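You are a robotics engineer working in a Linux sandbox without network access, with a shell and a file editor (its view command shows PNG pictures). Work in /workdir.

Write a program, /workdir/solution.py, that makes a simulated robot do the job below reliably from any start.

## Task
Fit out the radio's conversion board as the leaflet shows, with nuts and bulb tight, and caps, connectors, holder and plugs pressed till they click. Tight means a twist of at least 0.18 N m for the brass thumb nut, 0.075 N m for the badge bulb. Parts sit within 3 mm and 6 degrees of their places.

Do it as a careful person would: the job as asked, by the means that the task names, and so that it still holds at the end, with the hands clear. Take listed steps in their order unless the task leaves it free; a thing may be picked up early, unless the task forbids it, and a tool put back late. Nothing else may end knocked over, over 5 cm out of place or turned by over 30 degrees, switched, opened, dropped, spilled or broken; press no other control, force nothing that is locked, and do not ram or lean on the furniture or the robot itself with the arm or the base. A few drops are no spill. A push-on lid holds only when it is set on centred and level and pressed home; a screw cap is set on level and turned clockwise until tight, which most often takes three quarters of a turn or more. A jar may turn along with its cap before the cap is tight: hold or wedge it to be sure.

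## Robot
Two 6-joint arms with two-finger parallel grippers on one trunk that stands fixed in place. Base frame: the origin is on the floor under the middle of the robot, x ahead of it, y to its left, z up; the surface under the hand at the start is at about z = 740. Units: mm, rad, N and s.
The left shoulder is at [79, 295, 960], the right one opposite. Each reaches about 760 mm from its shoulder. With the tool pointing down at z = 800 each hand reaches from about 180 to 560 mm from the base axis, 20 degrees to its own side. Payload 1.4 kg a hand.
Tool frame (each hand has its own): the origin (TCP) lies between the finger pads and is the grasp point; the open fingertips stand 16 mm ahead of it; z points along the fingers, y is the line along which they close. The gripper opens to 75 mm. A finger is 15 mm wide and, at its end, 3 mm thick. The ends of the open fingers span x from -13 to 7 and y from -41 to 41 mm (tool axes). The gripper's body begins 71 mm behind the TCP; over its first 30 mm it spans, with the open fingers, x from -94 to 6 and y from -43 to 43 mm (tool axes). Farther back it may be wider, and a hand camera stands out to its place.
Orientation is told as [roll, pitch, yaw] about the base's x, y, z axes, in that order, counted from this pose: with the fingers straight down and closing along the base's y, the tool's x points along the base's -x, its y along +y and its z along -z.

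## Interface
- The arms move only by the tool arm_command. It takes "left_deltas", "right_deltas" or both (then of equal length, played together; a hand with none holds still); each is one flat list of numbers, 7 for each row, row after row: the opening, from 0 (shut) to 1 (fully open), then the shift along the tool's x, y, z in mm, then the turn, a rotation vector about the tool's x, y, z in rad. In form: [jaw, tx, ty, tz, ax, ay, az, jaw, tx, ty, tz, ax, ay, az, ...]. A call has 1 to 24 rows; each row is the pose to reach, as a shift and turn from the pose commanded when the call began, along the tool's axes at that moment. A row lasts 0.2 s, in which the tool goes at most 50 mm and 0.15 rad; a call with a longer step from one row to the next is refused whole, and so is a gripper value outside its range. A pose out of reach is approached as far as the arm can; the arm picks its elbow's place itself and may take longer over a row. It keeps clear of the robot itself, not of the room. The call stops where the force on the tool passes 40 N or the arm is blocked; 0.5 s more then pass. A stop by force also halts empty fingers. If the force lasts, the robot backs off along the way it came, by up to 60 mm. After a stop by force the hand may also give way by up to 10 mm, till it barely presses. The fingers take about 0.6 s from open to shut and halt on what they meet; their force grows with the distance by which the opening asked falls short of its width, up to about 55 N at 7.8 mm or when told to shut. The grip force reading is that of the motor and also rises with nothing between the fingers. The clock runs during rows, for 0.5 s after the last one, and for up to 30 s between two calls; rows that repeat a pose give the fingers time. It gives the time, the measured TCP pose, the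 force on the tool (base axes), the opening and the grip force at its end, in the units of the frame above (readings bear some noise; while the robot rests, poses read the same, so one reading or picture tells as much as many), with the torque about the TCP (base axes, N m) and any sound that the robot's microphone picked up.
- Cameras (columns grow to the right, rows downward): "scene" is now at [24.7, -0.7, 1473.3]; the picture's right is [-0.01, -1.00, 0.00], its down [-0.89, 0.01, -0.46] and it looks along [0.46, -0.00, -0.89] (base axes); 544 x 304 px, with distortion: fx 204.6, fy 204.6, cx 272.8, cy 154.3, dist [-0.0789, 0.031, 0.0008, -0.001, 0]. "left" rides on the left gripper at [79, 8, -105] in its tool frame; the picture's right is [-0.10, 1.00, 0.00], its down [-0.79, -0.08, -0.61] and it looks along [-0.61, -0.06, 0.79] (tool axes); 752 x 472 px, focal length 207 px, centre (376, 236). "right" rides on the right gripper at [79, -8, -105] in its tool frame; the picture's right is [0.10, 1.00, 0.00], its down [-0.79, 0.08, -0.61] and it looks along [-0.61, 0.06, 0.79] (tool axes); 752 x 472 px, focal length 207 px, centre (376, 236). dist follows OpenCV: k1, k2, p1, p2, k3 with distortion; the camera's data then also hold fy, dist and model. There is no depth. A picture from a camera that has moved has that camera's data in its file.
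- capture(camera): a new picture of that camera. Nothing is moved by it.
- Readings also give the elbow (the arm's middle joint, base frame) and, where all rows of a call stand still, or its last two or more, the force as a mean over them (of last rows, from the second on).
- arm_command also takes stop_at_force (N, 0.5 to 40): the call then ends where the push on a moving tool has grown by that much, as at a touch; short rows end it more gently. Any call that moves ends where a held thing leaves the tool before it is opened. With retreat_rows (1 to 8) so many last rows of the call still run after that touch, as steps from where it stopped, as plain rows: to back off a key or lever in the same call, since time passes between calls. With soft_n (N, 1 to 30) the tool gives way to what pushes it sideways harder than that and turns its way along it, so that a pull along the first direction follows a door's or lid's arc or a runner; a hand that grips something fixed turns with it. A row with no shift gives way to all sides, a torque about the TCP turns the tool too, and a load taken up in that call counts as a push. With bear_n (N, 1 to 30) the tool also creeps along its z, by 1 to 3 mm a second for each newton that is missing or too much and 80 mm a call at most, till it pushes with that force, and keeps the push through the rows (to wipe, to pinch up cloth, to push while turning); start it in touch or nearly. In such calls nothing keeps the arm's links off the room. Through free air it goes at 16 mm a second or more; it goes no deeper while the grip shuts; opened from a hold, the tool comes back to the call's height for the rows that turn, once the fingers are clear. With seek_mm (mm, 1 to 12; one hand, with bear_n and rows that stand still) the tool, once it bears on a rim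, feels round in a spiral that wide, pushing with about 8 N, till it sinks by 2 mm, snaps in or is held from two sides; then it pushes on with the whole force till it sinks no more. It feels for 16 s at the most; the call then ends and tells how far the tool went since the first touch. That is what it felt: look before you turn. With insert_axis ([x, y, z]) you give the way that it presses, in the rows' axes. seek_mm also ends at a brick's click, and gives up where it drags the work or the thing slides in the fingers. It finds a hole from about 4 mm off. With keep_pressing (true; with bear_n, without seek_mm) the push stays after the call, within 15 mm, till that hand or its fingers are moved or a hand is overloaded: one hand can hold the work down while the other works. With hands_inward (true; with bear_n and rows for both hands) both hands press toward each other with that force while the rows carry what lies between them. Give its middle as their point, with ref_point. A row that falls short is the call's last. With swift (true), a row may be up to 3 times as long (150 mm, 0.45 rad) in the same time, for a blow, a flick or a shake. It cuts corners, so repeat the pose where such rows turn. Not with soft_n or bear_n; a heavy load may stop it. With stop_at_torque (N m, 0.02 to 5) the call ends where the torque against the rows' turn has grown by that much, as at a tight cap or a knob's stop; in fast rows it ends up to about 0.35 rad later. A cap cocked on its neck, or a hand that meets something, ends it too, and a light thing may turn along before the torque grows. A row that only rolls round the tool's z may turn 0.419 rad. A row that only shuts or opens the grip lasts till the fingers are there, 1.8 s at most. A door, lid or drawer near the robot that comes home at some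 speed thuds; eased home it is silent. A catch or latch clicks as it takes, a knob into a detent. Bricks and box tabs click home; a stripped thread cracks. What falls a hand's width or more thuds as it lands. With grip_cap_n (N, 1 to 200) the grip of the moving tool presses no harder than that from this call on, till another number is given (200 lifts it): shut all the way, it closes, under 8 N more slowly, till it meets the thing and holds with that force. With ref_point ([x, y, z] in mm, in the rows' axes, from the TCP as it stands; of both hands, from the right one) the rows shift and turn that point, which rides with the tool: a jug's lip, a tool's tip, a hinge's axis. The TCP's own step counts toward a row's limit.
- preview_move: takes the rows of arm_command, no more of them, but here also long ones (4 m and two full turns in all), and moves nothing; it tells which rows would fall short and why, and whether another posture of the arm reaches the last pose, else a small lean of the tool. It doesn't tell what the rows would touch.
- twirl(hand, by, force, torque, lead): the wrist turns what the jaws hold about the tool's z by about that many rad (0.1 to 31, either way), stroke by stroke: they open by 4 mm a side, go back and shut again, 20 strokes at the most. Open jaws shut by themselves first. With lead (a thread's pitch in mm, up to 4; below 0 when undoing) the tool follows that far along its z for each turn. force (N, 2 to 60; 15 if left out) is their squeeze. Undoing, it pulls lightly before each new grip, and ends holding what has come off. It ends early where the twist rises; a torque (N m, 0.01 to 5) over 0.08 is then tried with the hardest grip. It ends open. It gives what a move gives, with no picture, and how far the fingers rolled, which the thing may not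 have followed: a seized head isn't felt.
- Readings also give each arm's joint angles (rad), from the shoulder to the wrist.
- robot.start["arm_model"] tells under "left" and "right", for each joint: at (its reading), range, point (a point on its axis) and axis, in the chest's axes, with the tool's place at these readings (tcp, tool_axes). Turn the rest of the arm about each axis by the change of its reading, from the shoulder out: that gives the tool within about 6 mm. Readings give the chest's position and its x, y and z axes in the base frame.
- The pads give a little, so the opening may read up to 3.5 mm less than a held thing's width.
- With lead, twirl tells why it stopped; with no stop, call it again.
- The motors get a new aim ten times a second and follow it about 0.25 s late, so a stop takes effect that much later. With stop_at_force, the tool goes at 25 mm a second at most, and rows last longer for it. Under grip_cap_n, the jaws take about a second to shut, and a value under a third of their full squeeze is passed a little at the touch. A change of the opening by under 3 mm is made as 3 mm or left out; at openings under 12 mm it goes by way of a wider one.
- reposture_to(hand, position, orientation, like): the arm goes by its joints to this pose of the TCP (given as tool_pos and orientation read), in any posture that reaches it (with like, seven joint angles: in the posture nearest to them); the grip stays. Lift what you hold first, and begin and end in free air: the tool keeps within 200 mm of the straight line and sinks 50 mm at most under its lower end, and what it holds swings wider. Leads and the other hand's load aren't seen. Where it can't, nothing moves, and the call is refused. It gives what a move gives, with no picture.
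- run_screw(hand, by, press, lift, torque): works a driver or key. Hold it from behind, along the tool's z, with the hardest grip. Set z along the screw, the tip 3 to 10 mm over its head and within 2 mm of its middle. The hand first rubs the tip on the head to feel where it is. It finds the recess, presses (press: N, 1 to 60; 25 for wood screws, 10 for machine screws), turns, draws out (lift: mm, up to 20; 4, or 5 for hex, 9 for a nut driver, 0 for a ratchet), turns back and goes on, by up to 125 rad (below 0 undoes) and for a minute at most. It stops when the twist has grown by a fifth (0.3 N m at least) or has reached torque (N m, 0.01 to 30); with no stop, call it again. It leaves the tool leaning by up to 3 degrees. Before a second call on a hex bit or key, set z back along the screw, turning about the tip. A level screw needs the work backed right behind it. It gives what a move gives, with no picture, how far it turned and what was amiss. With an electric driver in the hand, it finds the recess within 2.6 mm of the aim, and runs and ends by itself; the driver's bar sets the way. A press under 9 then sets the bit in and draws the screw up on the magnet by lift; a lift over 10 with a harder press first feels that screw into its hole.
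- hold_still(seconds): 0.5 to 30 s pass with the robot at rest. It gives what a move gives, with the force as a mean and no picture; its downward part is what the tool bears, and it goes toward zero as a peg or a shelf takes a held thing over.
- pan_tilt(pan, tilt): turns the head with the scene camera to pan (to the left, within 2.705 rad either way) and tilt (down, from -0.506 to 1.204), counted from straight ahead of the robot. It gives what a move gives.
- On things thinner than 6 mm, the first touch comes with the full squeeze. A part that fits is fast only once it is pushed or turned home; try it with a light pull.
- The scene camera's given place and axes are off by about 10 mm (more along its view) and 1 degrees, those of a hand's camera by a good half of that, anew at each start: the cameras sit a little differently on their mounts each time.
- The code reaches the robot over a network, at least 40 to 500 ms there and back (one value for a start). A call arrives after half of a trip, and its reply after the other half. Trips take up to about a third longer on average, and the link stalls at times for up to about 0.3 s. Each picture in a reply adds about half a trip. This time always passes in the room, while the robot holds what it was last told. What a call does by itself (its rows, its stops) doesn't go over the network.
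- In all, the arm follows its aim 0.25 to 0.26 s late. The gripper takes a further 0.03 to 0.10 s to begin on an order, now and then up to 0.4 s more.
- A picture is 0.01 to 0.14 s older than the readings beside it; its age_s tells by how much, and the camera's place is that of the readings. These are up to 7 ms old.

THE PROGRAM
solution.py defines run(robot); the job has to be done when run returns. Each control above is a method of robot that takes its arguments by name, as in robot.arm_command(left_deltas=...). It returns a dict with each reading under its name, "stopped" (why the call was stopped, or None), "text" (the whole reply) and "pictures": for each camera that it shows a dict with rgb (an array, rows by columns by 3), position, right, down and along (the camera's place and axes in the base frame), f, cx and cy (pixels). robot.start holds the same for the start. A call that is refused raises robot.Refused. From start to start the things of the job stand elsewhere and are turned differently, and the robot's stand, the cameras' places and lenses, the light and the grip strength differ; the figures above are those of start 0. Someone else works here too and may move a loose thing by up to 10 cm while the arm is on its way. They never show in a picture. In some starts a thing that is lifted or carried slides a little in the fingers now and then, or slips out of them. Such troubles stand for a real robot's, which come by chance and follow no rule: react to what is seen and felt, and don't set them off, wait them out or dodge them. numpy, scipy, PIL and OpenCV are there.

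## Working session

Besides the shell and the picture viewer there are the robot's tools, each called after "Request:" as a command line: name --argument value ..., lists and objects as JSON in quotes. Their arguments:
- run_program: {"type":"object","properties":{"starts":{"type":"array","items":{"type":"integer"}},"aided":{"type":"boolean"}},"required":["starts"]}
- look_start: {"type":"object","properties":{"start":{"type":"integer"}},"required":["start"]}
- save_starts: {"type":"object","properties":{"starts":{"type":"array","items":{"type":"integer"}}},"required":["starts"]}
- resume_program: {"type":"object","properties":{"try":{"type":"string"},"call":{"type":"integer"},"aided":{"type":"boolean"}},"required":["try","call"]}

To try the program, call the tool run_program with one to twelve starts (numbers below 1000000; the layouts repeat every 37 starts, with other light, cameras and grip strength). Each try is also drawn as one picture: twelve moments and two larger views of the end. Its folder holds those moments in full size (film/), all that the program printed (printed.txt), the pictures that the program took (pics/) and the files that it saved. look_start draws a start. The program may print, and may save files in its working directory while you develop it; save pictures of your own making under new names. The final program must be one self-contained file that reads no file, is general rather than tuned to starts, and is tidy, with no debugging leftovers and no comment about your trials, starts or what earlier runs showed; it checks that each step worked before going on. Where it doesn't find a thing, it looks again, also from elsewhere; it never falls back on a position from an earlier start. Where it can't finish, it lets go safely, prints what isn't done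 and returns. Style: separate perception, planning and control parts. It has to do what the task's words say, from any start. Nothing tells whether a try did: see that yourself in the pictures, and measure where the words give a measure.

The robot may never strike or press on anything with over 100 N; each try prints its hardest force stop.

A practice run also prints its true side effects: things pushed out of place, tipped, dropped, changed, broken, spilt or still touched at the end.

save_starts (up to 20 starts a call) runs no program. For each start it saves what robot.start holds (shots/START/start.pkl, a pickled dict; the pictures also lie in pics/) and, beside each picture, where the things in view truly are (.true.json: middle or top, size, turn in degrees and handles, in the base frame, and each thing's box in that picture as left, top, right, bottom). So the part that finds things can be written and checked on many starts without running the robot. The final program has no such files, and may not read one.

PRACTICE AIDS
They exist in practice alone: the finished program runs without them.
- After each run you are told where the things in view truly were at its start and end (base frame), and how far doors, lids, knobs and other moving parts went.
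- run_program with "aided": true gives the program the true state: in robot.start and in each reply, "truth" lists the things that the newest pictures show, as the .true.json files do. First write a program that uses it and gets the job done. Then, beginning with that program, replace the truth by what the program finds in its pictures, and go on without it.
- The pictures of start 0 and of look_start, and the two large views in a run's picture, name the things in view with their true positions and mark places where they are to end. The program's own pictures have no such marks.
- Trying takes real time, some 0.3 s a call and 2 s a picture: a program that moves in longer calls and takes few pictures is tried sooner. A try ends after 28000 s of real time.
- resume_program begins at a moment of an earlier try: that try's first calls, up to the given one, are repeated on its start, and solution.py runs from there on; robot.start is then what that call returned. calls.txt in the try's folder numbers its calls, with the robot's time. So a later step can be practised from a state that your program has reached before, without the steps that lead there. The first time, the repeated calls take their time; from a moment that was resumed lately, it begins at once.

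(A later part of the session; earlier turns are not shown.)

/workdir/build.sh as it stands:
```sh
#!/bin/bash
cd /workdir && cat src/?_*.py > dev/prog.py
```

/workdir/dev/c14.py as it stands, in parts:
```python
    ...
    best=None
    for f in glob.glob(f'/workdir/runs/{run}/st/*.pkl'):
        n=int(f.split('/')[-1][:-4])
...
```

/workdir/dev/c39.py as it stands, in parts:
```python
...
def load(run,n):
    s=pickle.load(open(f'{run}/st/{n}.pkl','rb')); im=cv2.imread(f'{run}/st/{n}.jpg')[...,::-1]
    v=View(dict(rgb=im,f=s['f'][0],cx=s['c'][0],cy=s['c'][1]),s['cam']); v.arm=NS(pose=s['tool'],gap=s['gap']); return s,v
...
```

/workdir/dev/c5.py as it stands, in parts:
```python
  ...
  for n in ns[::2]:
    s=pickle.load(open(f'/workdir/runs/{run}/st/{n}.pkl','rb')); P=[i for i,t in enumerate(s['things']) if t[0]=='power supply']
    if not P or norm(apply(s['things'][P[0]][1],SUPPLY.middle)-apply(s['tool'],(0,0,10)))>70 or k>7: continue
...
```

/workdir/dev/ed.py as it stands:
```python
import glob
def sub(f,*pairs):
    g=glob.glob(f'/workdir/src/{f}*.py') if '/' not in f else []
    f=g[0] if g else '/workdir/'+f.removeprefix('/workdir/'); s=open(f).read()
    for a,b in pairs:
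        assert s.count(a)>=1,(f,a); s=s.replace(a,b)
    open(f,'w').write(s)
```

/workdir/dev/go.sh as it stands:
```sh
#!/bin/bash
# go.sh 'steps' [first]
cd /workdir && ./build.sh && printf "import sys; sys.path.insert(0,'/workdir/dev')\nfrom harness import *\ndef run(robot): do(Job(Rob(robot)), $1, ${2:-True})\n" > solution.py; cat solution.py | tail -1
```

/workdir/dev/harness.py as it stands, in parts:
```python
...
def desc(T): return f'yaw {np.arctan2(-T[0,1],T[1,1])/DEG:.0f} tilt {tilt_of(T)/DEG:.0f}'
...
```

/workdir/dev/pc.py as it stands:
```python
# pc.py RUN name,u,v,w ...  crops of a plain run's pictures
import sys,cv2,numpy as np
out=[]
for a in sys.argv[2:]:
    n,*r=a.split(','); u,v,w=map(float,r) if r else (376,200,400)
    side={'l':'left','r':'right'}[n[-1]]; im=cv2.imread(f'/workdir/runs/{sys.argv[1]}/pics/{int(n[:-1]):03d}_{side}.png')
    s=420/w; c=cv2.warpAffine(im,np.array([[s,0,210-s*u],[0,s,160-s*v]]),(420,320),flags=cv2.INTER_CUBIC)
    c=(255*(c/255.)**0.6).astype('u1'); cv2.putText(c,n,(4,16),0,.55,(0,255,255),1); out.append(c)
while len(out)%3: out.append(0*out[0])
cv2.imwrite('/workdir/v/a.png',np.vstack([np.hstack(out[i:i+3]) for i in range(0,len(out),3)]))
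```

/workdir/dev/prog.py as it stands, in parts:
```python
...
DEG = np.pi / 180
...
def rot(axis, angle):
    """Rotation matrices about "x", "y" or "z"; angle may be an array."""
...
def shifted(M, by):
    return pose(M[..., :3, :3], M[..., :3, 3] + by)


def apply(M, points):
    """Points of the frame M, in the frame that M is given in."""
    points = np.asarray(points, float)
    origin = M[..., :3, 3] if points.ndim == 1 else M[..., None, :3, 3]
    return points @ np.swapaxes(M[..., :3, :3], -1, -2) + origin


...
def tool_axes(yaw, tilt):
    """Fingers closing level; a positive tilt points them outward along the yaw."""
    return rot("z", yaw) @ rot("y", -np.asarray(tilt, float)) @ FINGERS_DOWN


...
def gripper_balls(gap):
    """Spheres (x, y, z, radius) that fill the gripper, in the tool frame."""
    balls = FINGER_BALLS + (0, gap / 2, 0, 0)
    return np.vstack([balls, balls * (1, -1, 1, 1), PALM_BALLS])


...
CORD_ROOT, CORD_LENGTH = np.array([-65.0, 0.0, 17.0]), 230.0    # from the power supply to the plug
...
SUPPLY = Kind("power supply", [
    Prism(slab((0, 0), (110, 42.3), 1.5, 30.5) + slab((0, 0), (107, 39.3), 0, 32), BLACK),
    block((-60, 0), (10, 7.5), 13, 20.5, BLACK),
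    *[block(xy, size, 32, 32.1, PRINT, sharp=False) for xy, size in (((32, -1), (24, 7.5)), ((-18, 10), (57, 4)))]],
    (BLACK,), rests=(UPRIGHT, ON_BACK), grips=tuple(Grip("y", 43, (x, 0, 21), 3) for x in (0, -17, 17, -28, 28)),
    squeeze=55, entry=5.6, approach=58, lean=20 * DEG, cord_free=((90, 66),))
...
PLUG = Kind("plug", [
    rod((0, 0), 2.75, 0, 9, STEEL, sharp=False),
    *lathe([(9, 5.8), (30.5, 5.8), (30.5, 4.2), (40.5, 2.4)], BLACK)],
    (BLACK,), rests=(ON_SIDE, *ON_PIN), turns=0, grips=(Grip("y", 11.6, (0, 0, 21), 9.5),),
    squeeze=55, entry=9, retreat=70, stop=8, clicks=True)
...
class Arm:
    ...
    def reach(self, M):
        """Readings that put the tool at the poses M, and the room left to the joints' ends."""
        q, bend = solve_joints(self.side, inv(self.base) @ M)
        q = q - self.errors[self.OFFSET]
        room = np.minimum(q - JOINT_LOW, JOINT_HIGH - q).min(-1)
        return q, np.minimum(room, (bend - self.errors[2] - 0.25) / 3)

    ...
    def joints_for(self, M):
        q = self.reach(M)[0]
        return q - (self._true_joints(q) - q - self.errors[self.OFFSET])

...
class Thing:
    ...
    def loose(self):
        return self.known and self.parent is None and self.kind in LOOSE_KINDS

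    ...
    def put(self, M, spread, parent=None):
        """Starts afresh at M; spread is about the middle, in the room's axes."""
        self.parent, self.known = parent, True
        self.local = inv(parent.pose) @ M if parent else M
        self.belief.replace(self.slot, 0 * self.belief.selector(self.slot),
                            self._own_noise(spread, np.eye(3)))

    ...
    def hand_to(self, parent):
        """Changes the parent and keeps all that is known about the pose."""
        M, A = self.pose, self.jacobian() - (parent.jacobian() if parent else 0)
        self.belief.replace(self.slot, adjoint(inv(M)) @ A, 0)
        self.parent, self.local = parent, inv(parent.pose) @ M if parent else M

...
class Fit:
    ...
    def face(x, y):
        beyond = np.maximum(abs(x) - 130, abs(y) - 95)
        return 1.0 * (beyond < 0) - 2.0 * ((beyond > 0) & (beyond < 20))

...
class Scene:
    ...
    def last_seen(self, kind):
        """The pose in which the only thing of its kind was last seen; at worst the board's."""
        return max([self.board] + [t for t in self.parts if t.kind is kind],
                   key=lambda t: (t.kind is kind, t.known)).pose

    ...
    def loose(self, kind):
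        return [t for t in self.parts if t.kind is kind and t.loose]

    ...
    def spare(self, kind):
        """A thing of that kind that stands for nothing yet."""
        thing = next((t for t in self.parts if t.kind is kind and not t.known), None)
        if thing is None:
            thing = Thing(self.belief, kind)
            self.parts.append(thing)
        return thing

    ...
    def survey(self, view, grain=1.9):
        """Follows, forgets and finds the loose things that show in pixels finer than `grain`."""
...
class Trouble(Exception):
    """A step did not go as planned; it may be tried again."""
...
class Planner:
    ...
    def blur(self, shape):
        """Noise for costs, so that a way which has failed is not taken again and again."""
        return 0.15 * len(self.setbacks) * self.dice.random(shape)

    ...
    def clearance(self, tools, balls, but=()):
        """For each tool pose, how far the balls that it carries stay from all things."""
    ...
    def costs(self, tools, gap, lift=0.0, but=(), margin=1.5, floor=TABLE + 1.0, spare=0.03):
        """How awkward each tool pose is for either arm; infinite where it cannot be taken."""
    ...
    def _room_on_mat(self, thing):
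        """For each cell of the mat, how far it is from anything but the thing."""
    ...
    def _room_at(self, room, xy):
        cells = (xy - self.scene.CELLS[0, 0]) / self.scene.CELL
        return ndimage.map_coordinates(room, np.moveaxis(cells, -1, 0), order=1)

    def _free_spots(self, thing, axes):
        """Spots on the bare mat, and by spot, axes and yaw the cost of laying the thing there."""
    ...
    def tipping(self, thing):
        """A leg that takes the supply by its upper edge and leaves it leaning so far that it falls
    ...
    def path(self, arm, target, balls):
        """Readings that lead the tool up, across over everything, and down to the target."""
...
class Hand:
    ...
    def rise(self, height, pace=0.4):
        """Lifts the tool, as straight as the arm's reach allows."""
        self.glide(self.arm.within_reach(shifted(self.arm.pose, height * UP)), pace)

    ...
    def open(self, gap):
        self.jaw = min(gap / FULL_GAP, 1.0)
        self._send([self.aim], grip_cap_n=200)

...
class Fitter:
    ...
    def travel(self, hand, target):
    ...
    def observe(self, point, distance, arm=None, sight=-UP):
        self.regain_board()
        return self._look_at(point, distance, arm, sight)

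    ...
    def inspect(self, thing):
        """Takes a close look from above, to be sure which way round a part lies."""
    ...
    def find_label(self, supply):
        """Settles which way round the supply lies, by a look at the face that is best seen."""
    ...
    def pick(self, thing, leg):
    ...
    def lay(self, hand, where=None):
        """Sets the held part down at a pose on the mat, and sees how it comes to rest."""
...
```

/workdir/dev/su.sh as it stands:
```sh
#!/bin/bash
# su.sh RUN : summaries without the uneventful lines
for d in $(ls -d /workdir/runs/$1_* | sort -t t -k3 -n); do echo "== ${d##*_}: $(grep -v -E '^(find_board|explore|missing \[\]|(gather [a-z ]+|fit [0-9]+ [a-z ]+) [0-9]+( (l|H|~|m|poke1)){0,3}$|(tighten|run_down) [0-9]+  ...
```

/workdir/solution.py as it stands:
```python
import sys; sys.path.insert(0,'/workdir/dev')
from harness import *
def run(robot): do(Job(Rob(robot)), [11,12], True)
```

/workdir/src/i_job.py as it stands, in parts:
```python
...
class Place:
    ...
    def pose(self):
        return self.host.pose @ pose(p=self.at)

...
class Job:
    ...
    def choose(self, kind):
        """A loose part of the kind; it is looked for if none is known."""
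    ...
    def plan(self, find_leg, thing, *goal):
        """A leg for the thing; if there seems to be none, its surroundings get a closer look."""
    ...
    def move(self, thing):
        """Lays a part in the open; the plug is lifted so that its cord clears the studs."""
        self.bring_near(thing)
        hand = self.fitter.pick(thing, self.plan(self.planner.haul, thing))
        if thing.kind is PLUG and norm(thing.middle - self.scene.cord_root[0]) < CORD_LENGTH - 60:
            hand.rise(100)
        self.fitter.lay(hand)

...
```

Request:
run_program --starts '[33,70,107]'

```text
start 33: the program ran to its end; ended at 881 s after 474 calls; force stops 0; side effects: none; picture: runs/050_start33/film.png
truly, at the start (base frame, mm): conversion board middle [479.0, 34.0, 778.0], turned -90.0 degrees; red amplifier module middle [621.0, -279.0, 751.0], turned 180.0 degrees; white spacer middle [274.0, -42.0, 747.0], turned -49.0 degrees; white spacer middle [328.0, -220.0, 747.0], turned -6.0 degrees; white spacer middle [469.0, -349.0, 747.0], turned -30.0 degrees; white spacer middle [613.0, -110.0, 747.0], turned -12.0 degrees; black power supply middle [330.0, 390.0, 761.0], turned 90.0 degrees; wooden clamp bar middle [482.0, 269.0, 746.0], turned 2.0 degrees; black post cap middle [315.0, 140.0, 746.0], turned 100.0 degrees; black post cap middle [619.0, -184.0, 746.0], turned -83.0 degrees; black post cap middle [414.0, -152.0, 746.0], turned -108.0 degrees; black post cap middle [386.0, -192.0, 746.0], turned -69.0 degrees; green terminal block middle [401.0, 205.0, 746.0], turned -32.0 degrees; green terminal block middle [489.0, -408.0, 746.0], turned 63.0 degrees; brass thumb nut middle [316.0, 57.0, 747.0], turned -129.0 degrees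; brass thumb nut middle [527.0, 325.0, 747.0], turned -93.0 degrees
truly, at the end (base frame, mm): conversion board middle [479.0, 34.0, 778.0], turned -90.0 degrees; red amplifier module middle [621.0, -279.0, 751.0], turned 180.0 degrees; white spacer middle [274.0, -42.0, 747.0], turned -49.0 degrees; white spacer middle [328.0, -220.0, 747.0], turned -6.0 degrees; white spacer middle [469.0, -349.0, 747.0], turned -30.0 degrees; white spacer middle [613.0, -110.0, 747.0], turned -12.0 degrees; black power supply middle [501.0, 285.0, 758.0], turned -34.0 degrees; wooden clamp bar middle [457.0, 434.0, 746.0], turned -88.0 degrees; black post cap middle [315.0, 140.0, 746.0], turned 100.0 degrees; black post cap middle [619.0, -184.0, 746.0], turned -83.0 degrees; black post cap middle [414.0, -152.0, 746.0], turned -108.0 degrees; black post cap middle [386.0, -192.0, 746.0], turned -69.0 degrees; green terminal block middle [401.0, 205.0, 746.0], turned -32.0 degrees; green terminal block middle [489.0, -408.0, 746.0], turned 63.0 degrees; brass thumb nut middle [316.0, 57.0, 747.0], turned -129.0 degrees; brass thumb nut middle [283.0, 279.0, 747.0], turned 87.0 degrees
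FAILED 11 no power supply is to be found

start 70: the program ran to its end; ended at 863 s after 524 calls; force stops 0; side effects: none; picture: runs/050_start70/film.png
truly, at the start (base frame, mm): conversion board middle [479.0, 34.0, 778.0], turned -90.0 degrees; red amplifier module middle [621.0, -279.0, 751.0], turned 180.0 degrees; white spacer middle [274.0, -42.0, 747.0], turned -49.0 degrees; white spacer middle [328.0, -220.0, 747.0], turned -6.0 degrees; white spacer middle [469.0, -349.0, 747.0], turned -30.0 degrees; white spacer middle [613.0, -110.0, 747.0], turned -12.0 degrees; black power supply middle [330.0, 390.0, 761.0], turned 90.0 degrees; wooden clamp bar middle [482.0, 269.0, 746.0], turned 2.0 degrees; black post cap middle [315.0, 140.0, 746.0], turned 100.0 degrees; black post cap middle [619.0, -184.0, 746.0], turned -83.0 degrees; black post cap middle [414.0, -152.0, 746.0], turned -108.0 degrees; black post cap middle [386.0, -192.0, 746.0], turned -69.0 degrees; green terminal block middle [401.0, 205.0, 746.0], turned -32.0 degrees; green terminal block middle [489.0, -408.0, 746.0], turned 63.0 degrees; brass thumb nut middle [316.0, 57.0, 747.0], turned -129.0 degrees; brass thumb nut middle [527.0, 325.0, 747.0], turned -93.0 degrees
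truly, at the end (base frame, mm): conversion board middle [479.0, 34.0, 778.0], turned -90.0 degrees; red amplifier module middle [621.0, -279.0, 751.0], turned 180.0 degrees; white spacer middle [328.0, -220.0, 747.0], turned -6.0 degrees; white spacer middle [469.0, -349.0, 747.0], turned -30.0 degrees; white spacer middle [613.0, -110.0, 747.0], turned -12.0 degrees; black power supply middle [477.0, 387.0, 759.0], turned 12.0 degrees; wooden clamp bar middle [457.0, 437.0, 746.0], turned -89.0 degrees; black post cap middle [619.0, -184.0, 746.0], turned -83.0 degrees; black post cap middle [414.0, -152.0, 746.0], turned -108.0 degrees; black post cap middle [386.0, -192.0, 746.0], turned -69.0 degrees; green terminal block middle [401.0, 205.0, 746.0], turned -32.0 degrees; green terminal block middle [489.0, -408.0, 746.0], turned 63.0 degrees; brass thumb nut middle [316.0, 57.0, 747.0], turned -129.0 degrees; brass thumb nut middle [285.0, 305.0, 747.0], turned 57.0 degrees; green lever connector middle [284.0, 243.0, 747.0], turned -165.0 degrees; green lever connector middle [336.0, 277.0, 747.0], turned 97.0 degrees
FAILED 11 the power supply does not go in

start 107: the program ran to its end; ended at 856 s after 478 calls; force stops 0; side effects: none; picture: runs/050_start107/film.png
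truly, at the start (base frame, mm): conversion board middle [479.0, 34.0, 778.0], turned -90.0 degrees; red amplifier module middle [621.0, -279.0, 751.0], turned 180.0 degrees; white spacer middle [274.0, -42.0, 747.0], turned -49.0 degrees; white spacer middle [328.0, -220.0, 747.0], turned -7.0 degrees; white spacer middle [468.0, -349.0, 747.0], turned -30.0 degrees; white spacer middle [613.0, -110.0, 747.0], turned -12.0 degrees; black power supply middle [330.0, 390.0, 761.0], turned 90.0 degrees; wooden clamp bar middle [482.0, 269.0, 746.0], turned 2.0 degrees; black post cap middle [315.0, 140.0, 746.0], turned 100.0 degrees; black post cap middle [619.0, -185.0, 746.0], turned -83.0 degrees; black post cap middle [414.0, -152.0, 746.0], turned -108.0 degrees; black post cap middle [386.0, -192.0, 746.0], turned -69.0 degrees; green terminal block middle [401.0, 205.0, 746.0], turned -32.0 degrees; green terminal block middle [489.0, -408.0, 746.0], turned 63.0 degrees; brass thumb nut middle [316.0, 57.0, 747.0], turned -129.0 degrees; brass thumb nut middle [527.0, 325.0, 747.0], turned -93.0 degrees
truly, at the end (base frame, mm): conversion board middle [479.0, 34.0, 778.0], turned -90.0 degrees; red amplifier module middle [621.0, -279.0, 751.0], turned 180.0 degrees; white spacer middle [274.0, -42.0, 747.0], turned -49.0 degrees; white spacer middle [328.0, -220.0, 747.0], turned -7.0 degrees; white spacer middle [468.0, -349.0, 747.0], turned -30.0 degrees; white spacer middle [613.0, -110.0, 747.0], turned -12.0 degrees; black power supply middle [494.0, 329.0, 758.0], turned -43.0 degrees; wooden clamp bar middle [454.0, 433.0, 746.0], turned -89.0 degrees; black post cap middle [315.0, 140.0, 746.0], turned 100.0 degrees; black post cap middle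 [619.0, -185.0, 746.0], turned -83.0 degrees; black post cap middle [414.0, -152.0, 746.0], turned -108.0 degrees; black post cap middle [386.0, -192.0, 746.0], turned -69.0 degrees; green terminal block middle [401.0, 205.0, 746.0], turned -32.0 degrees; green terminal block middle [489.0, -408.0, 746.0], turned 63.0 degrees; brass thumb nut middle [316.0, 57.0, 747.0], turned -129.0 degrees; brass thumb nut middle [290.0, 245.0, 747.0], turned -153.0 degrees
FAILED 11 the power supply is not held right
```

```bash
cd /workdir; dev/su.sh 050 900; for s in 33 70 107; do echo == $s; grep -n "STEP\|LEG\|LABEL\|TROUBLE\|CORD\|LEAD" runs/050_start$s/log.txt | awk '/STEP fit 11/{p=1} p' | cut -c1-150 | head -24; done
```

```text
== start33: missing ['plug'];clear_lane clamp bar 30 H l;clear_lane thumb nut 47 H l;clear_lane lever connector 63 H l;clear_lane lamp holder 78 H l;11 power supply 93 r LAB1 l r r r r r r r r r r r r r r r r r r r [193: no power supply is to be found] r r r r [239: no power supply is to be found] r r [278: no power supply is to be found] r [317: no power supply is to be found] r [355: no power supply is to be found] r [394: no power supply is to be found] r [432: no power supply is to be found] r [471: no power supply is to be found];FAILED 11;cpu 205 calls 474 left [11, 12];
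== start70: missing ['plug'];clear_lane clamp bar 30 H l;clear_lane thumb nut 46 H l;clear_lane lever connector 62 H ~ l;clear_lane lamp holder 77 H l;11 power supply 92 LAB1 l [114: does not lie as it seemed] s H l ^ m m m m m m [193: does not go in] l r CORD H [217: no free path] ^ m ~ m m m m m [267: does not go in] l ^ m m m m m m [327: does not go in] l ^ m m m m m ~ m [390: does not go in] l ^ ~ m m m ~ m m m [450: does not go in] l ^ m m m m m m [513: does not go in] l;FAILED 11;cpu 65 calls 524 left [11, 12];
== start107: clear_lane clamp bar 31 H l;clear_lane thumb nut 48 H l;clear_lane lever connector 63 H l;clear_lane lamp holder 78 H l;11 power supply 93 LAB1 l s LAB1 H [131: is not where it was] r r r r r r r r r r r r r r r r r r r r r [218: no power supply is to be found] r r r r [268: no power supply is to be found] r s [299: is not where it was] s CORD H [352: the fingers do not get down round the plug] CORD H l [374: is not where it was] r s ^ m m m m m m [448: does not go in] l [467: is not held right] l;FAILED 11;cpu 162 calls 478 left [11, 12];
== 33
161:STEP fit 11 power supply
172:   LABEL True [-1.    0.01  0.  ] 6797 [np.float64(0.269), np.float64(0.209), np.float64(0.172)]
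173:  LEG power supply [328. 391. 761.] left yaw 90 tilt 20 -> yaw -30 tilt 20 [509. 284. 752.] width 32.1
315:   TROUBLE no power supply is to be found
375:   TROUBLE no power supply is to be found
423:   TROUBLE no power supply is to be found
472:   TROUBLE no power supply is to be found
519:   TROUBLE no power supply is to be found
574:   TROUBLE no power supply is to be found
619:   TROUBLE no power supply is to be found
667:   TROUBLE no power supply is to be found
== 70
159:STEP fit 11 power supply
166:   LABEL True [-1.  0.  0.] 8108 [np.float64(0.189), np.float64(0.175), np.float64(0.15)]
167:  LEG power supply [327. 400. 761.] left yaw 90 tilt -20 -> yaw -105 tilt -20 [672. 377. 752.] width 32.1
192:   TROUBLE the power supply does not lie as it seemed
210:   CORD False
211:  LEG power supply [666. 385. 756.] left yaw 64 tilt 50 askew 75.0 lean -0.09 axis [-0.22 -0.97 -0.09]
241:   CORD False
242:  LEG power supply [494. 250. 756.] left yaw 33 tilt -5 -> yaw 90 tilt -5 final lean 0.00 width 43
257:   LEAD IN
345:   TROUBLE the power supply does not go in
364:   CORD True
365:  LEG plug [520. 305. 746.] left yaw -105 tilt 0 askew 37.95 lean -0.00 axis [ 0.   -0.96  0.29]
381:   TROUBLE no free path
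389:   CORD False
390:  LEG power supply [506. 376. 756.] left yaw 50 tilt 0 -> yaw 90 tilt -0 final lean 0.00 width 43
407:   LEAD IN
509:   TROUBLE the power supply does not go in
525:   CORD False
526:  LEG power supply [331. 391. 756.] left yaw 26 tilt -30 -> yaw 90 tilt -30 final lean 0.00 width 43
541:   LEAD IN
640:   TROUBLE the power supply does not go in
656:   CORD False
657:  LEG power supply [439. 275. 756.] left yaw -63 tilt 20 -> yaw -90 tilt 20 final lean 0.00 width 43
672:   LEAD IN
== 107
157:STEP fit 11 power supply
164:   LABEL True [-1.   -0.01 -0.02] 7137 [np.float64(0.201), np.float64(0.186), np.float64(0.161)]
165:  LEG power supply [324. 390. 761.] left yaw 90 tilt 20 -> yaw -30 tilt 20 [515. 284. 752.] width 32.1
210:   LABEL True [ 0.02 -0.02  1.  ] 11893 [np.float64(0.17), np.float64(0.154), np.float64(0.124)]
211:  LEG plug [536. 320. 746.] left yaw 50 tilt 10 askew 62.65 lean -0.00 axis [-0.    0.48 -0.88]
216:   TROUBLE the plug is not where it was
346:   TROUBLE no power supply is to be found
412:   TROUBLE no power supply is to be found
450:   TROUBLE the power supply is not where it was
508:   CORD True
509:  LEG plug [533. 326. 746.] left yaw 0 tilt 10 askew 25.6 lean -0.00 axis [0.   1.   0.04]
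523:   TROUBLE the fingers do not get down round the plug
529:   CORD True
530:  LEG power supply [509. 288. 757.] left yaw -40 tilt 20 askew 61.5 lean -0.00 axis [-0.01  1.    0.  ]
560:   TROUBLE the power supply is not where it was
579:  LEG power supply [357. 363. 756.] left yaw -74 tilt -10 -> yaw 90 tilt -10 final lean 0.00 width 43
593:   LEAD IN
720:   TROUBLE the power supply does not go in
734:  LEG power supply [562. 405. 756.] left yaw -42 tilt 20 -> yaw -90 tilt 20 final lean 0.00 width 43
749:   TROUBLE the power supply is not held right
```

```bash
cd /workdir/dev; for s in 33 70 107; do ls ../runs/050_start$s/st | grep jpg | sort -n | tr -d '.jpg' | awk '$1>92 && $1<150' | tr '\n' ' '; echo; done; python pc.py 050_start33 $(ls ../runs/050_start33/pics | grep png | sort -n | awk -F_ '$1>98 && $1<130 {printf "%d%s ",$1,substr($2,1,1)}' | cut -d' ' -f1-12); sed -n 172,215p ../runs/050_start33/log.txt | cut -c1-140
```

```text
93 95 97 99 101 104 108 110 115 117 119 121 123 125 127 129 131 133 135 137 140 142 144 146 149 
94 96 98 101 104 107 112 114 118 120 122 124 126 128 130 132 135 141 143 148 
93 95 97 99 102 105 107 112 114 116 118 120 122 124 126 128 131 135 137 139 141 143 145 147 149 
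   LABEL True [-1.    0.01  0.  ] 6797 [np.float64(0.269), np.float64(0.209), np.float64(0.172)]
  LEG power supply [328. 391. 761.] left yaw 90 tilt 20 -> yaw -30 tilt 20 [509. 284. 752.] width 32.1
100 159s l travel<pick<right 15 [332.  403.5 816.7] F [-0.8  0.   0.5] M [-0.04  0.   -0.07] gap 46.5 0.1
101 capture {'camera': 'left'} pick<right<fetch
      fit power supply 330 0.78 5 [ 0.1  0.8 -1.2 -0.3 -0.1  0.1]
102 161s l glide<pick<right 3 [328.7 404.8 801.5] F [-0.5  0.   0.7] M [-0.04  0.02 -0.03] gap 46.5 0.0
103 162s l glide<pick<right 3 [329.2 405.3 785.9] F [-0.1 -0.5  1. ] M [-0.04  0.02 -0.02] gap 46.5 0.0
104 capture {'camera': 'left'} pick<right<fetch
      fit power supply 327 0.65 3 [ 0.1  0.5 -0.7 -0.1 -0.  -0. ]
105 164s l settle<pick<right 4 [328.2 405.9 783.3] F [-0.9 -1.3  2.4] M [0.02 0.02 0.05] gap 46.5 0.0
106 165s l close<pick<right 2 [328.8 405.9 783.5] F [-2.29 -1.18  0.82] M [ 0.07 -0.06  0.03] gap 31.5 55.4
107 166s l glide<rise<pick 3 [327.3 405.3 805.9] F [ 0.6 -0.4 -5.2] M [ 0.   -0.04 -0.02] gap 31.5 54.8
108 capture {'camera': 'left'} pick<right<fetch
      fit power supply 311 0.75 1 [-0.1  0.2  0.3  0.4 -0.1 -0.2]
109 171s l travel<lay<right 22 [511.4 266.5 798. ] F [-1.5  0.   0.5] M [-0.11  0.04 -0.02] gap 31.5 54.7
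110 capture {'camera': 'left'} lay<right<fetch
      fit board 165 0.68 2 [ 2.2  0.   0.1 -0.4  0.   0.1]
      fit power supply 337 0.71 1 [-0.3 -0.   0.2  0.  -0.2 -0.1]
111 173s l glide<lay<right 3 [512.  270.1 783.6] F [-1.6  0.8  1.4] M [-0.08  0.11 -0.02] gap 31.5 55.1
112 174s l glide<lay<right 2 [512.9 271.  782.7] F [ 0.4 -0.5  2.2] M [-0.02  0.17 -0.02] gap 31.5 55.2
113 175s l open<let_go<lay 1 [513.1 271.4 783.5] F [-2.17  0.68  1.71] M [-0.04  0.07 -0.06] gap 39.5 0.3
114 176s l glide<withdraw<let_go 4 [504.2 262.9 809.3] F [ 2.3 -1.3 -4. ] M [-0.01  0.   -0.03] gap 39.5 0.1
115 capture {'camera': 'left'} lay<right<fetch
      fit power supply 290 0.22 53 [ 6.8  0.7  4.6  1.8 -2.5 -4.7]
      fit board 189 0.75 2 [-0.2 -0.9  0.7 -0.1 -0.  -0. ]
116 181s l travel<_look_at<observe 15 [502.8 246.3 798.9] F [-1.   0.4  1.5] M [-0.01  0.02 -0.04] gap 74.7 0.0
117 capture {'camera': 'left'} _look_at<observe<search
      fit board 113 0.81 1 [-0.7  0.4 -0.2  0.   0.  -0.1]
118 185s l travel<_look_at<observe 4 [443.9 242.9 795.2] F [-2.1  0.7  1.2] M [ 0.04  0.01 -0.03] gap 74.7 0.0
119 capture {'camera': 'left'} _look_at<observe<search
120 188s l travel<_look_at<observe 5 [543.1 322.3 802.1] F [-1.6  0.9  5.4] M [-0.02 -0.08  0.08] gap 74.7 0.0
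121 capture {'camera': 'left'} _look_at<observe<search
122 191s l travel<_look_at<observe 5 [529.8 181.9 798.6] F [-1.8  1.  -0.9] M [ 0.01 -0.03  0.05] gap 74.7 0.0
123 capture {'camera': 'left'} _look_at<observe<search
      fit board 361 0.80 2 [ 2.9  3.7  1.9  0.1 -0.2  0.5]
124 194s l travel<_look_at<observe 5 [546.  262.6 796. ] F [0.2 0.4 1.9] M [-0.02  0.07  0.  ] gap 74.7 0.0
125 capture {'camera': 'left'} _look_at<observe<search
126 198s l travel<_look_at<observe 6 [389.3 256.8 862.6] F [ 3.4 -2.2 -1.8] M [ 0.02 -0.01 -0.04] gap 74.7 0.0
127 capture {'camera': 'left'} _look_at<observe<search
      fit board 113 0.69 1 [-0.3  0.4 -0.1 -0.   0.1  0.2]
128 201s l travel<_look_at<observe 5 [414.9 378.  862.1] F [ 3.5 -1.4 -1.1] M [-0.03  0.03  0.03] gap 74.7 0.0
129 capture {'camera': 'left'} _look_at<observe<search
130 206s l travel<_look_at<observe 17 [655.1 334.2 888.6] F [-7.2 -0.7 -0.5] M [ 0.06  0.03 -0.02] gap 74.7 0.1
131 capture {'camera': 'left'} _look_at<observe<search
```

View /workdir/v/a.png

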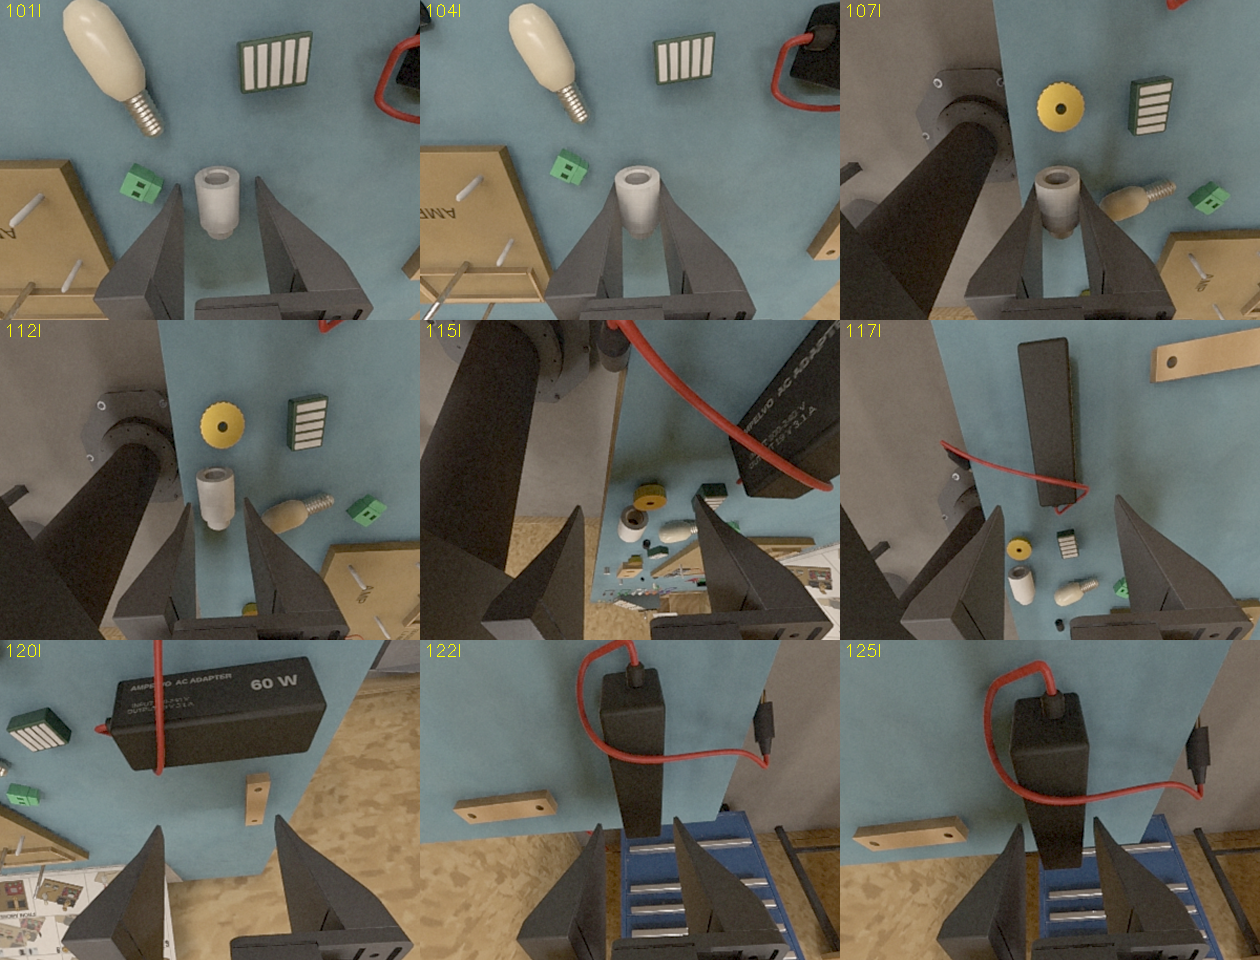

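```bash
cd /workdir/dev; cat > sc.py <<'E'
# sc.py RUN:n[,u,v,w] ...  plain crops of st pictures
import sys,cv2,numpy as np
out=[]; run=None
for a in sys.argv[1:]:
    if ':' in a: run,a=a.split(':')
    n,*r=a.split(','); u,v,w=map(float,r) if r else (376,190,440)
    im=cv2.imread(f'/workdir/runs/{run}/st/{n}.jpg')
    s=420/w; c=cv2.warpAffine(im,np.array([[s,0,210-s*u],[0,s,160-s*v]]),(420,320),flags=cv2.INTER_CUBIC)
    c=(255*(c/255.)**0.7).astype('u1'); cv2.putText(c,run[-6:]+':'+n,(4,16),0,.55,(0,255,255),1); out.append(c)
while len(out)%3: out.append(0*out[0])
cv2.imwrite('/workdir/v/a.png',np.vstack([np.hstack(out[i:i+3]) for i in range(0,len(out),3)]))
E
python sc.py 050_start33:108 110 115 117 121 050_start70:112 114 120 148 050_start107:114 126 131
```

```text
(no output)
```

View /workdir/v/a.png

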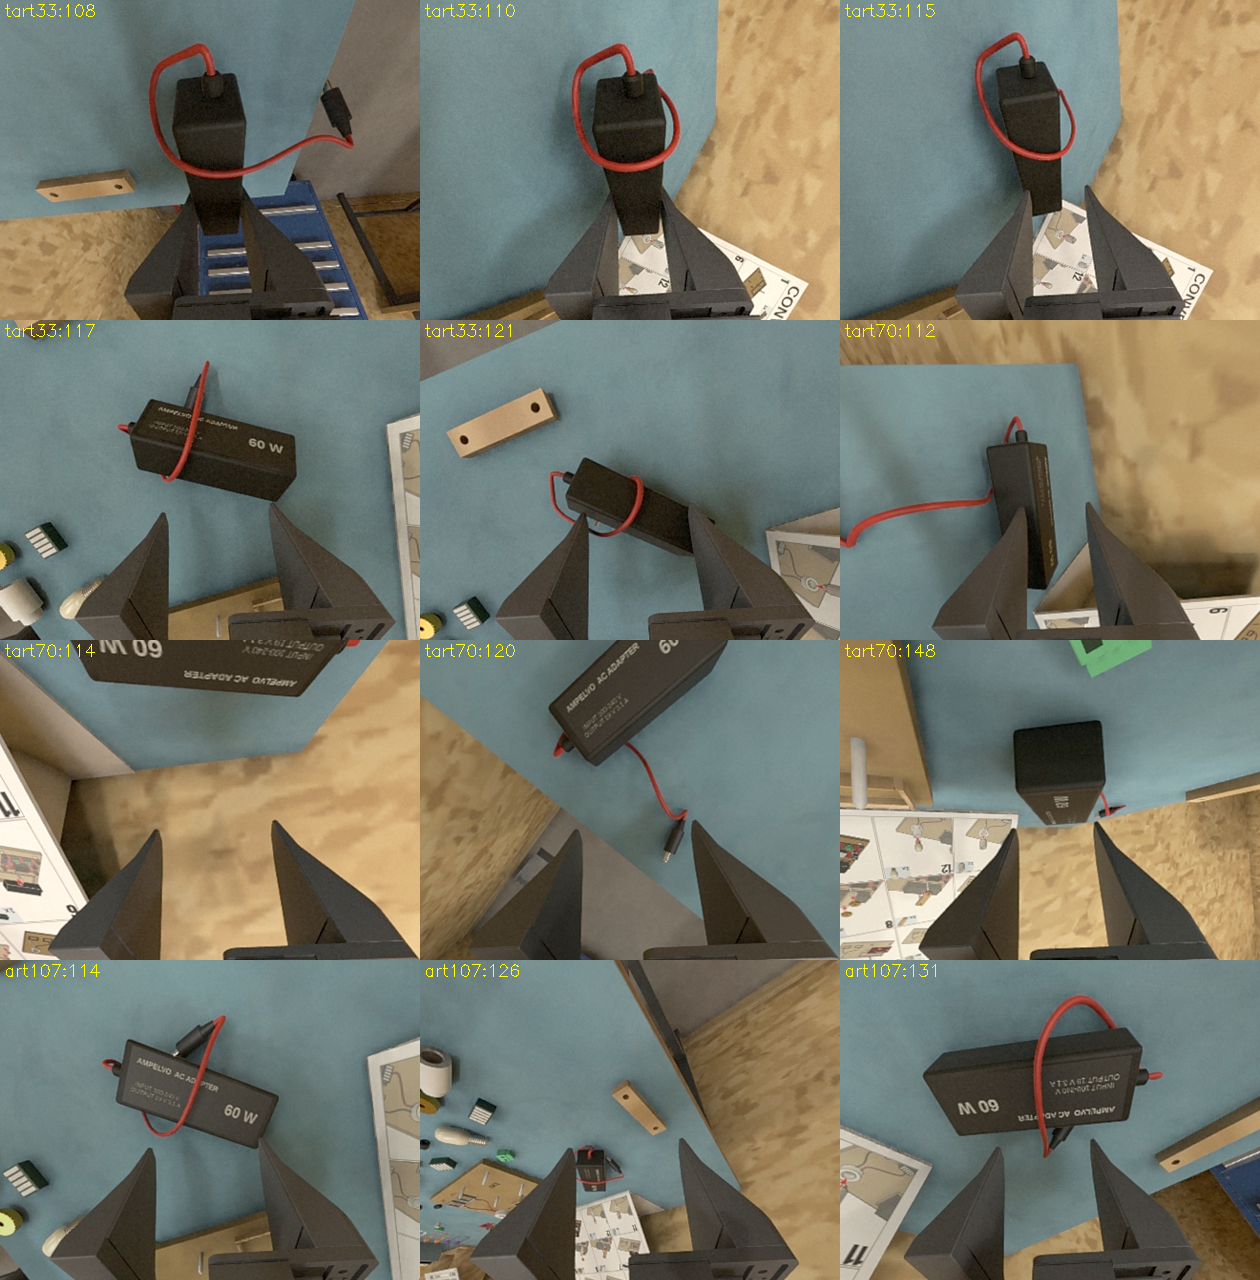

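```bash
cd /workdir/dev; cat > c40.py <<'E'
import sys,cv2,numpy as np,glob,pickle
sys.path.insert(0,'.')
from prog import *
out=[]
for run in sys.argv[1:]:
    best=[]
    for n in sorted(int(f.split('/')[-1][:-4]) for f in glob.glob(f'/workdir/runs/{run}/st/*.pkl')):
        s=pickle.load(open(f'/workdir/runs/{run}/st/{n}.pkl','rb'))
        P=[M for k,M,h in s['things'] if k=='power supply' and not h and 750<M[2,3]<760]
        if not P: continue
        R=apply(P[0],CORD_ROOT-(25,0,0)); l=apply(inv(s['cam']),R); d=s['cam'][:3,3]-R
        if l[2]>40 and abs(l[0]/l[2])<1.2 and -0.9<l[1]/l[2]<0.15 and norm(d)<300: best.append((n,s,l))
    for n,s,l in [best[0],best[len(best)//2],best[-1]]:
        im=cv2.imread(f'/workdir/runs/{run}/st/{n}.jpg'); u,v=s['c']+s['f']*l[:2]/l[2]; w=min(260*207/l[2],500)
        k=320/w; c=cv2.warpAffine(im,np.array([[k,0,160-k*u],[0,k,120-k*v]]),(320,240),flags=cv2.INTER_CUBIC)
        c=(255*(c/255.)**0.7).astype('u1'); cv2.putText(c,run[-6:]+f':{n}',(4,16),0,.55,(0,255,255),1); out.append(c)
while len(out)%3: out.append(0*out[0])
cv2.imwrite('/workdir/v/a.png',np.hstack([np.vstack(out[i:i+3]) for i in range(0,len(out),3)]))
E
ls -d ../runs/04[01]_* | tr '\n' ' '; python c40.py 041_start213 041_start202 041_start198 041_start199
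```

```text
../runs/040_start20 ../runs/040_start21 ../runs/040_start22 ../runs/040_start23 ../runs/040_start24 ../runs/040_start25 ../runs/040_start26 ../runs/040_start27 ../runs/040_start28 ../runs/040_start29 ../runs/040_start30 ../runs/040_start31 ../runs/041_start189 ../runs/041_start193 ../runs/041_start197 ../runs/041_start198 ../runs/041_start199 ../runs/041_start202 ../runs/041_start205 ../runs/041_start210 ../runs/041_start211 ../runs/041_start212 ../runs/041_start213 ../runs/041_start215 
```

View /workdir/v/a.png

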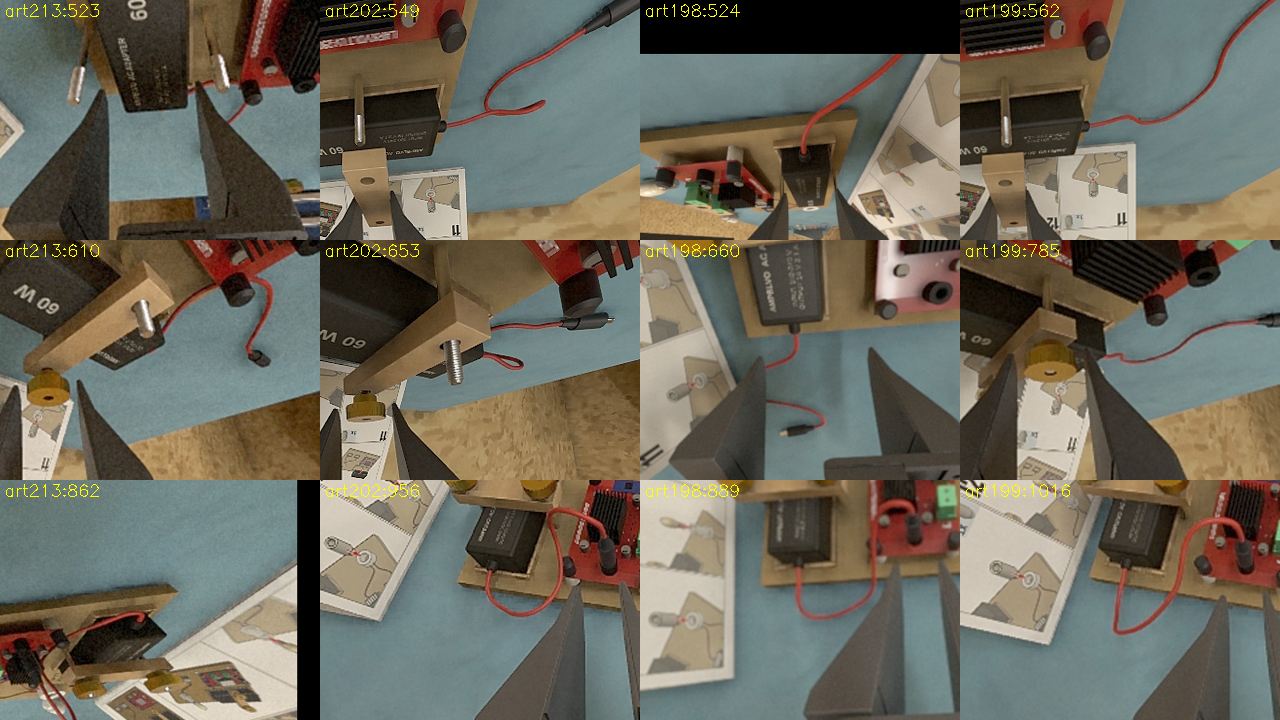

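```bash
cd /workdir/dev; python - <<'E'
import ed
ed.sub('f_p',('''        on its next face, where there is room to draw its cord out."""''','''        on its next face."""'''),
('''        room = self._room_at(self._room_on_mat(thing), apply(ends, CORD_ROOT - (170, 0, 0))[..., :2])
        cost = self.costs((ends @ grasps).reshape(-1, 4, 4), width + PICK_PLAY, 30, [thing], 3, TABLE - 3)
        cost = (cost.reshape(2, len(ends), len(grasps)) + crowding.reshape(-1, 1) + np.exp(-room / 30)
''','''        cost = self.costs((ends @ grasps).reshape(-1, 4, 4), width + PICK_PLAY, 30, [thing], 3, TABLE - 3)
        cost = (cost.reshape(2, len(ends), len(grasps)) + crowding.reshape(-1, 1)
                + norm((ends - start)[..., :2, :] * (1, 0, 0, 0.01), axis=(-1, -2))
'''),
('''    def drag(self, thing):
''','''    def taut(self, arm, plug, balls):
        """A pose of the hand that holds the plug in which the cord runs straight out of the supply."""
        root, outward = self.scene.cord_root
        rises = np.array([15, 35, 55])[:, None] * DEG
        ways = (np.cos(rises) * (rot("z", np.arange(-60, 61, 15) * DEG) @ outward)[:, None] + np.sin(rises) * UP)
        ways, turned = ways.reshape(-1, 1, 3), pose(rot("z", YAWS) @ plug.pose[:3, :3])
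        plugs = shifted(turned, root + (CORD_LENGTH + 20) * ways - apply(turned, PLUG.middle))
        tools = (plugs @ inv(plug.local)).reshape(-1, 4, 4)
        cost = (-3 * ways @ outward + 0.5 * (plugs[..., :3, 2] * ways).sum(-1)).ravel() + self.blur(len(tools))
        cost += 0.15 * norm(arm.reach(tools)[0] - arm.q, axis=1)
        cost[(arm.reach(tools)[1] < 0.03) | (self.clearance(tools, balls) < 15)
             | (abs(tools[:, 1, 3] - self.scene.board.pose[1, 3]) > 480)] = np.inf
        return arm.pose if np.isinf(cost.min()) else tools[cost.argmin()]

    def drag(self, thing):
'''))
ed.sub('i_j',('''    def right(self, supply):
        """Tips the supply over till its label is on top."""
        for _ in range(4):
            self.fitter.find_label(supply)
''','''    def draw_out_cord(self):
        """Pulls the cord straight by its plug, so that it neither lies under the supply nor winds round it."""
        plug = self.choose(PLUG)
        self.fitter.inspect(plug)
        hand = self.fitter.pick(plug, self.plan(self.planner.haul, plug))
        hand.rise(50)
        self.fitter.travel(hand, self.planner.taut(hand.arm, plug, hand.balls))
        self.fitter.lay(hand)
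        self.scene.survey(self.fitter.observe(apply(self.scene.last_seen(SUPPLY), SUPPLY.middle), 200))

    def right(self, supply):
        """Brings the supply from its side into the open, and tips it over till its label is on top."""
        if len(self.planner.setbacks) < 5:
            self.fitter.lay(self.fitter.pick(supply, self.plan(self.planner.tipping, supply)))
            self.draw_out_cord()
        for _ in range(4):
            supply = self.choose(SUPPLY)
            self.fitter.find_label(supply)
'''),('''            supply = self.choose(SUPPLY)
        raise Trouble("the power supply does not come''','''        raise Trouble("the power supply does not come'''),
('''                self.right(thing)
                self.move(self.choose(PLUG))
''','''                self.right(thing)
'''))
E
./go.sh '[11,12]'; grep -n "def fetch" -A26 ../src/i_job.py
```

```text
def run(robot): do(Job(Rob(robot)), [11,12], True)
182:    def fetch(self, place):
183-        """Gives a hand that holds a part as the place needs it."""
184-        thing = self.choose(place.kind)
185-        for n in range(6):
186-            if n > 1:
187-                self.scene.survey(self.fitter.observe((thing.middle + place.pose[:3, 3]) / 2, 200))
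188-            if not thing.loose:
189-                thing = self.choose(place.kind)
190-            self.bring_near(thing)
191-            if thing.kind.rests[0] is not UPRIGHT or thing.pose[2, 2] < 0.7:
192-                self.fitter.inspect(thing)
193-            if thing.kind is SUPPLY and thing.pose[2, 2] < 0.7:
194-                self.right(thing)
195-            if thing.kind.cord_free and len(self.planner.setbacks) < 6:
196-                self.untangle(thing)
197-            leg = self.plan(self.planner.next_leg, thing, place.pose)
198-            if n and leg.end is None:
199-                leg, in_the_way = self.plan(self.planner.leg_with_room, thing, place.pose)
200-                for part in in_the_way:
201-                    self.move(part)
202-            hand = self.fitter.pick(thing, leg)
203-            if leg.lean is not None:
204-                return hand
205-            self.fitter.lay(hand, leg.end)
206-        raise Trouble(f"the {place.kind.name} cannot be turned the right way")
207-
208-    def confirm(self, place):
```

```bash
cd /workdir/dev; python - <<'E'
import ed
ed.sub('f_p',('''    def tipping(self, thing):
        """A leg that takes the supply by its upper edge and leaves it leaning so far that it falls
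        on its next face."""''','''    def by_its_edge(self, thing, tipping):
        """A leg that takes the supply by its upper edge into the open. If `tipping`, it is left
        leaning so far that it falls on its next face."""'''),
('''16 * DEG, np.pi / 2])
''','''16 * DEG, np.pi / 2]) * tipping
'''),
('''        spots, crowding = self._free_spots(thing, fallen[None])
''','''        spots, crowding = self._free_spots(thing, fallen[None])
        crowding += 8 * np.exp(-self._room_at(self._room_on_mat(thing), spots) / 50)[:, None, None]
'''),("(1, 0, 0, 0.01), axis","(1, 0, 0, 0.003), axis"))
ed.sub('i_j',('''            self.fitter.lay(self.fitter.pick(supply, self.plan(self.planner.tipping, supply)))
''','''            self.carry(supply, self.plan(self.planner.by_its_edge, supply, False))
'''),('''            leg = self.plan(self.planner.tipping, supply)
            self.fitter.lay(self.fitter.pick(supply, leg), leg.end)
''','''            self.carry(supply, self.plan(self.planner.by_its_edge, supply, True))
'''),('''    def move(self, thing):''','''    def carry(self, thing, leg):
        self.fitter.lay(self.fitter.pick(thing, leg), leg.end)

    def move(self, thing):'''))
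E
./go.sh '[11,12]'; cat > c41.py <<'E'
from harness import *
class R: start=None; n=0
job=pk.load('/workdir/runs/050_start33/ck93.pkl',R()); sc=job.scene; pl=job.planner; pl.setbacks=[]
t=sc.loose(SUPPLY)[0]
for f in (False,True):
    t0=time.time(); l=pl.by_its_edge(t,f); print(l.arm.name,l.end,desc(l.end@l.grasp),time.time()-t0)
arm=sc.arms['left']; arm.q=arm.joints_for(pose(tool_axes(0.3,0),(400,300,800))); p=sc.spare(PLUG); p.put(pose(rot('y',np.pi/2),(380,300,790)),[1]*6); p.hand_to(arm)
T=pl.taut(arm,p,gripper_balls(12)); print(T,sc.cord_root)
E
python c41.py
```

```text
def run(robot): do(Job(Rob(robot)), [11,12], True)
left [[  0.51  -0.    -0.86 531.36]
 [  0.86   0.     0.51 291.13]
 [  0.    -1.    -0.   761.15]
 [  0.     0.     0.     1.  ]] yaw 59 tilt 20 2.7814435958862305
left [[  1.     0.01   0.01 519.9 ]
 [ -0.01   0.8    0.6  285.33]
 [  0.    -0.6    0.8  751.77]
 [  0.     0.     0.     1.  ]] yaw -1 tilt 20 0.41939210891723633
[[ -0.22  -0.98   0.   322.39]
 [ -0.98   0.22   0.    90.5 ]
 [ -0.    -0.    -1.   835.29]
 [  0.     0.     0.     1.  ]] (array([325.27, 332.02, 761.11]), array([-0.01, -1.  , -0.  ]))
```

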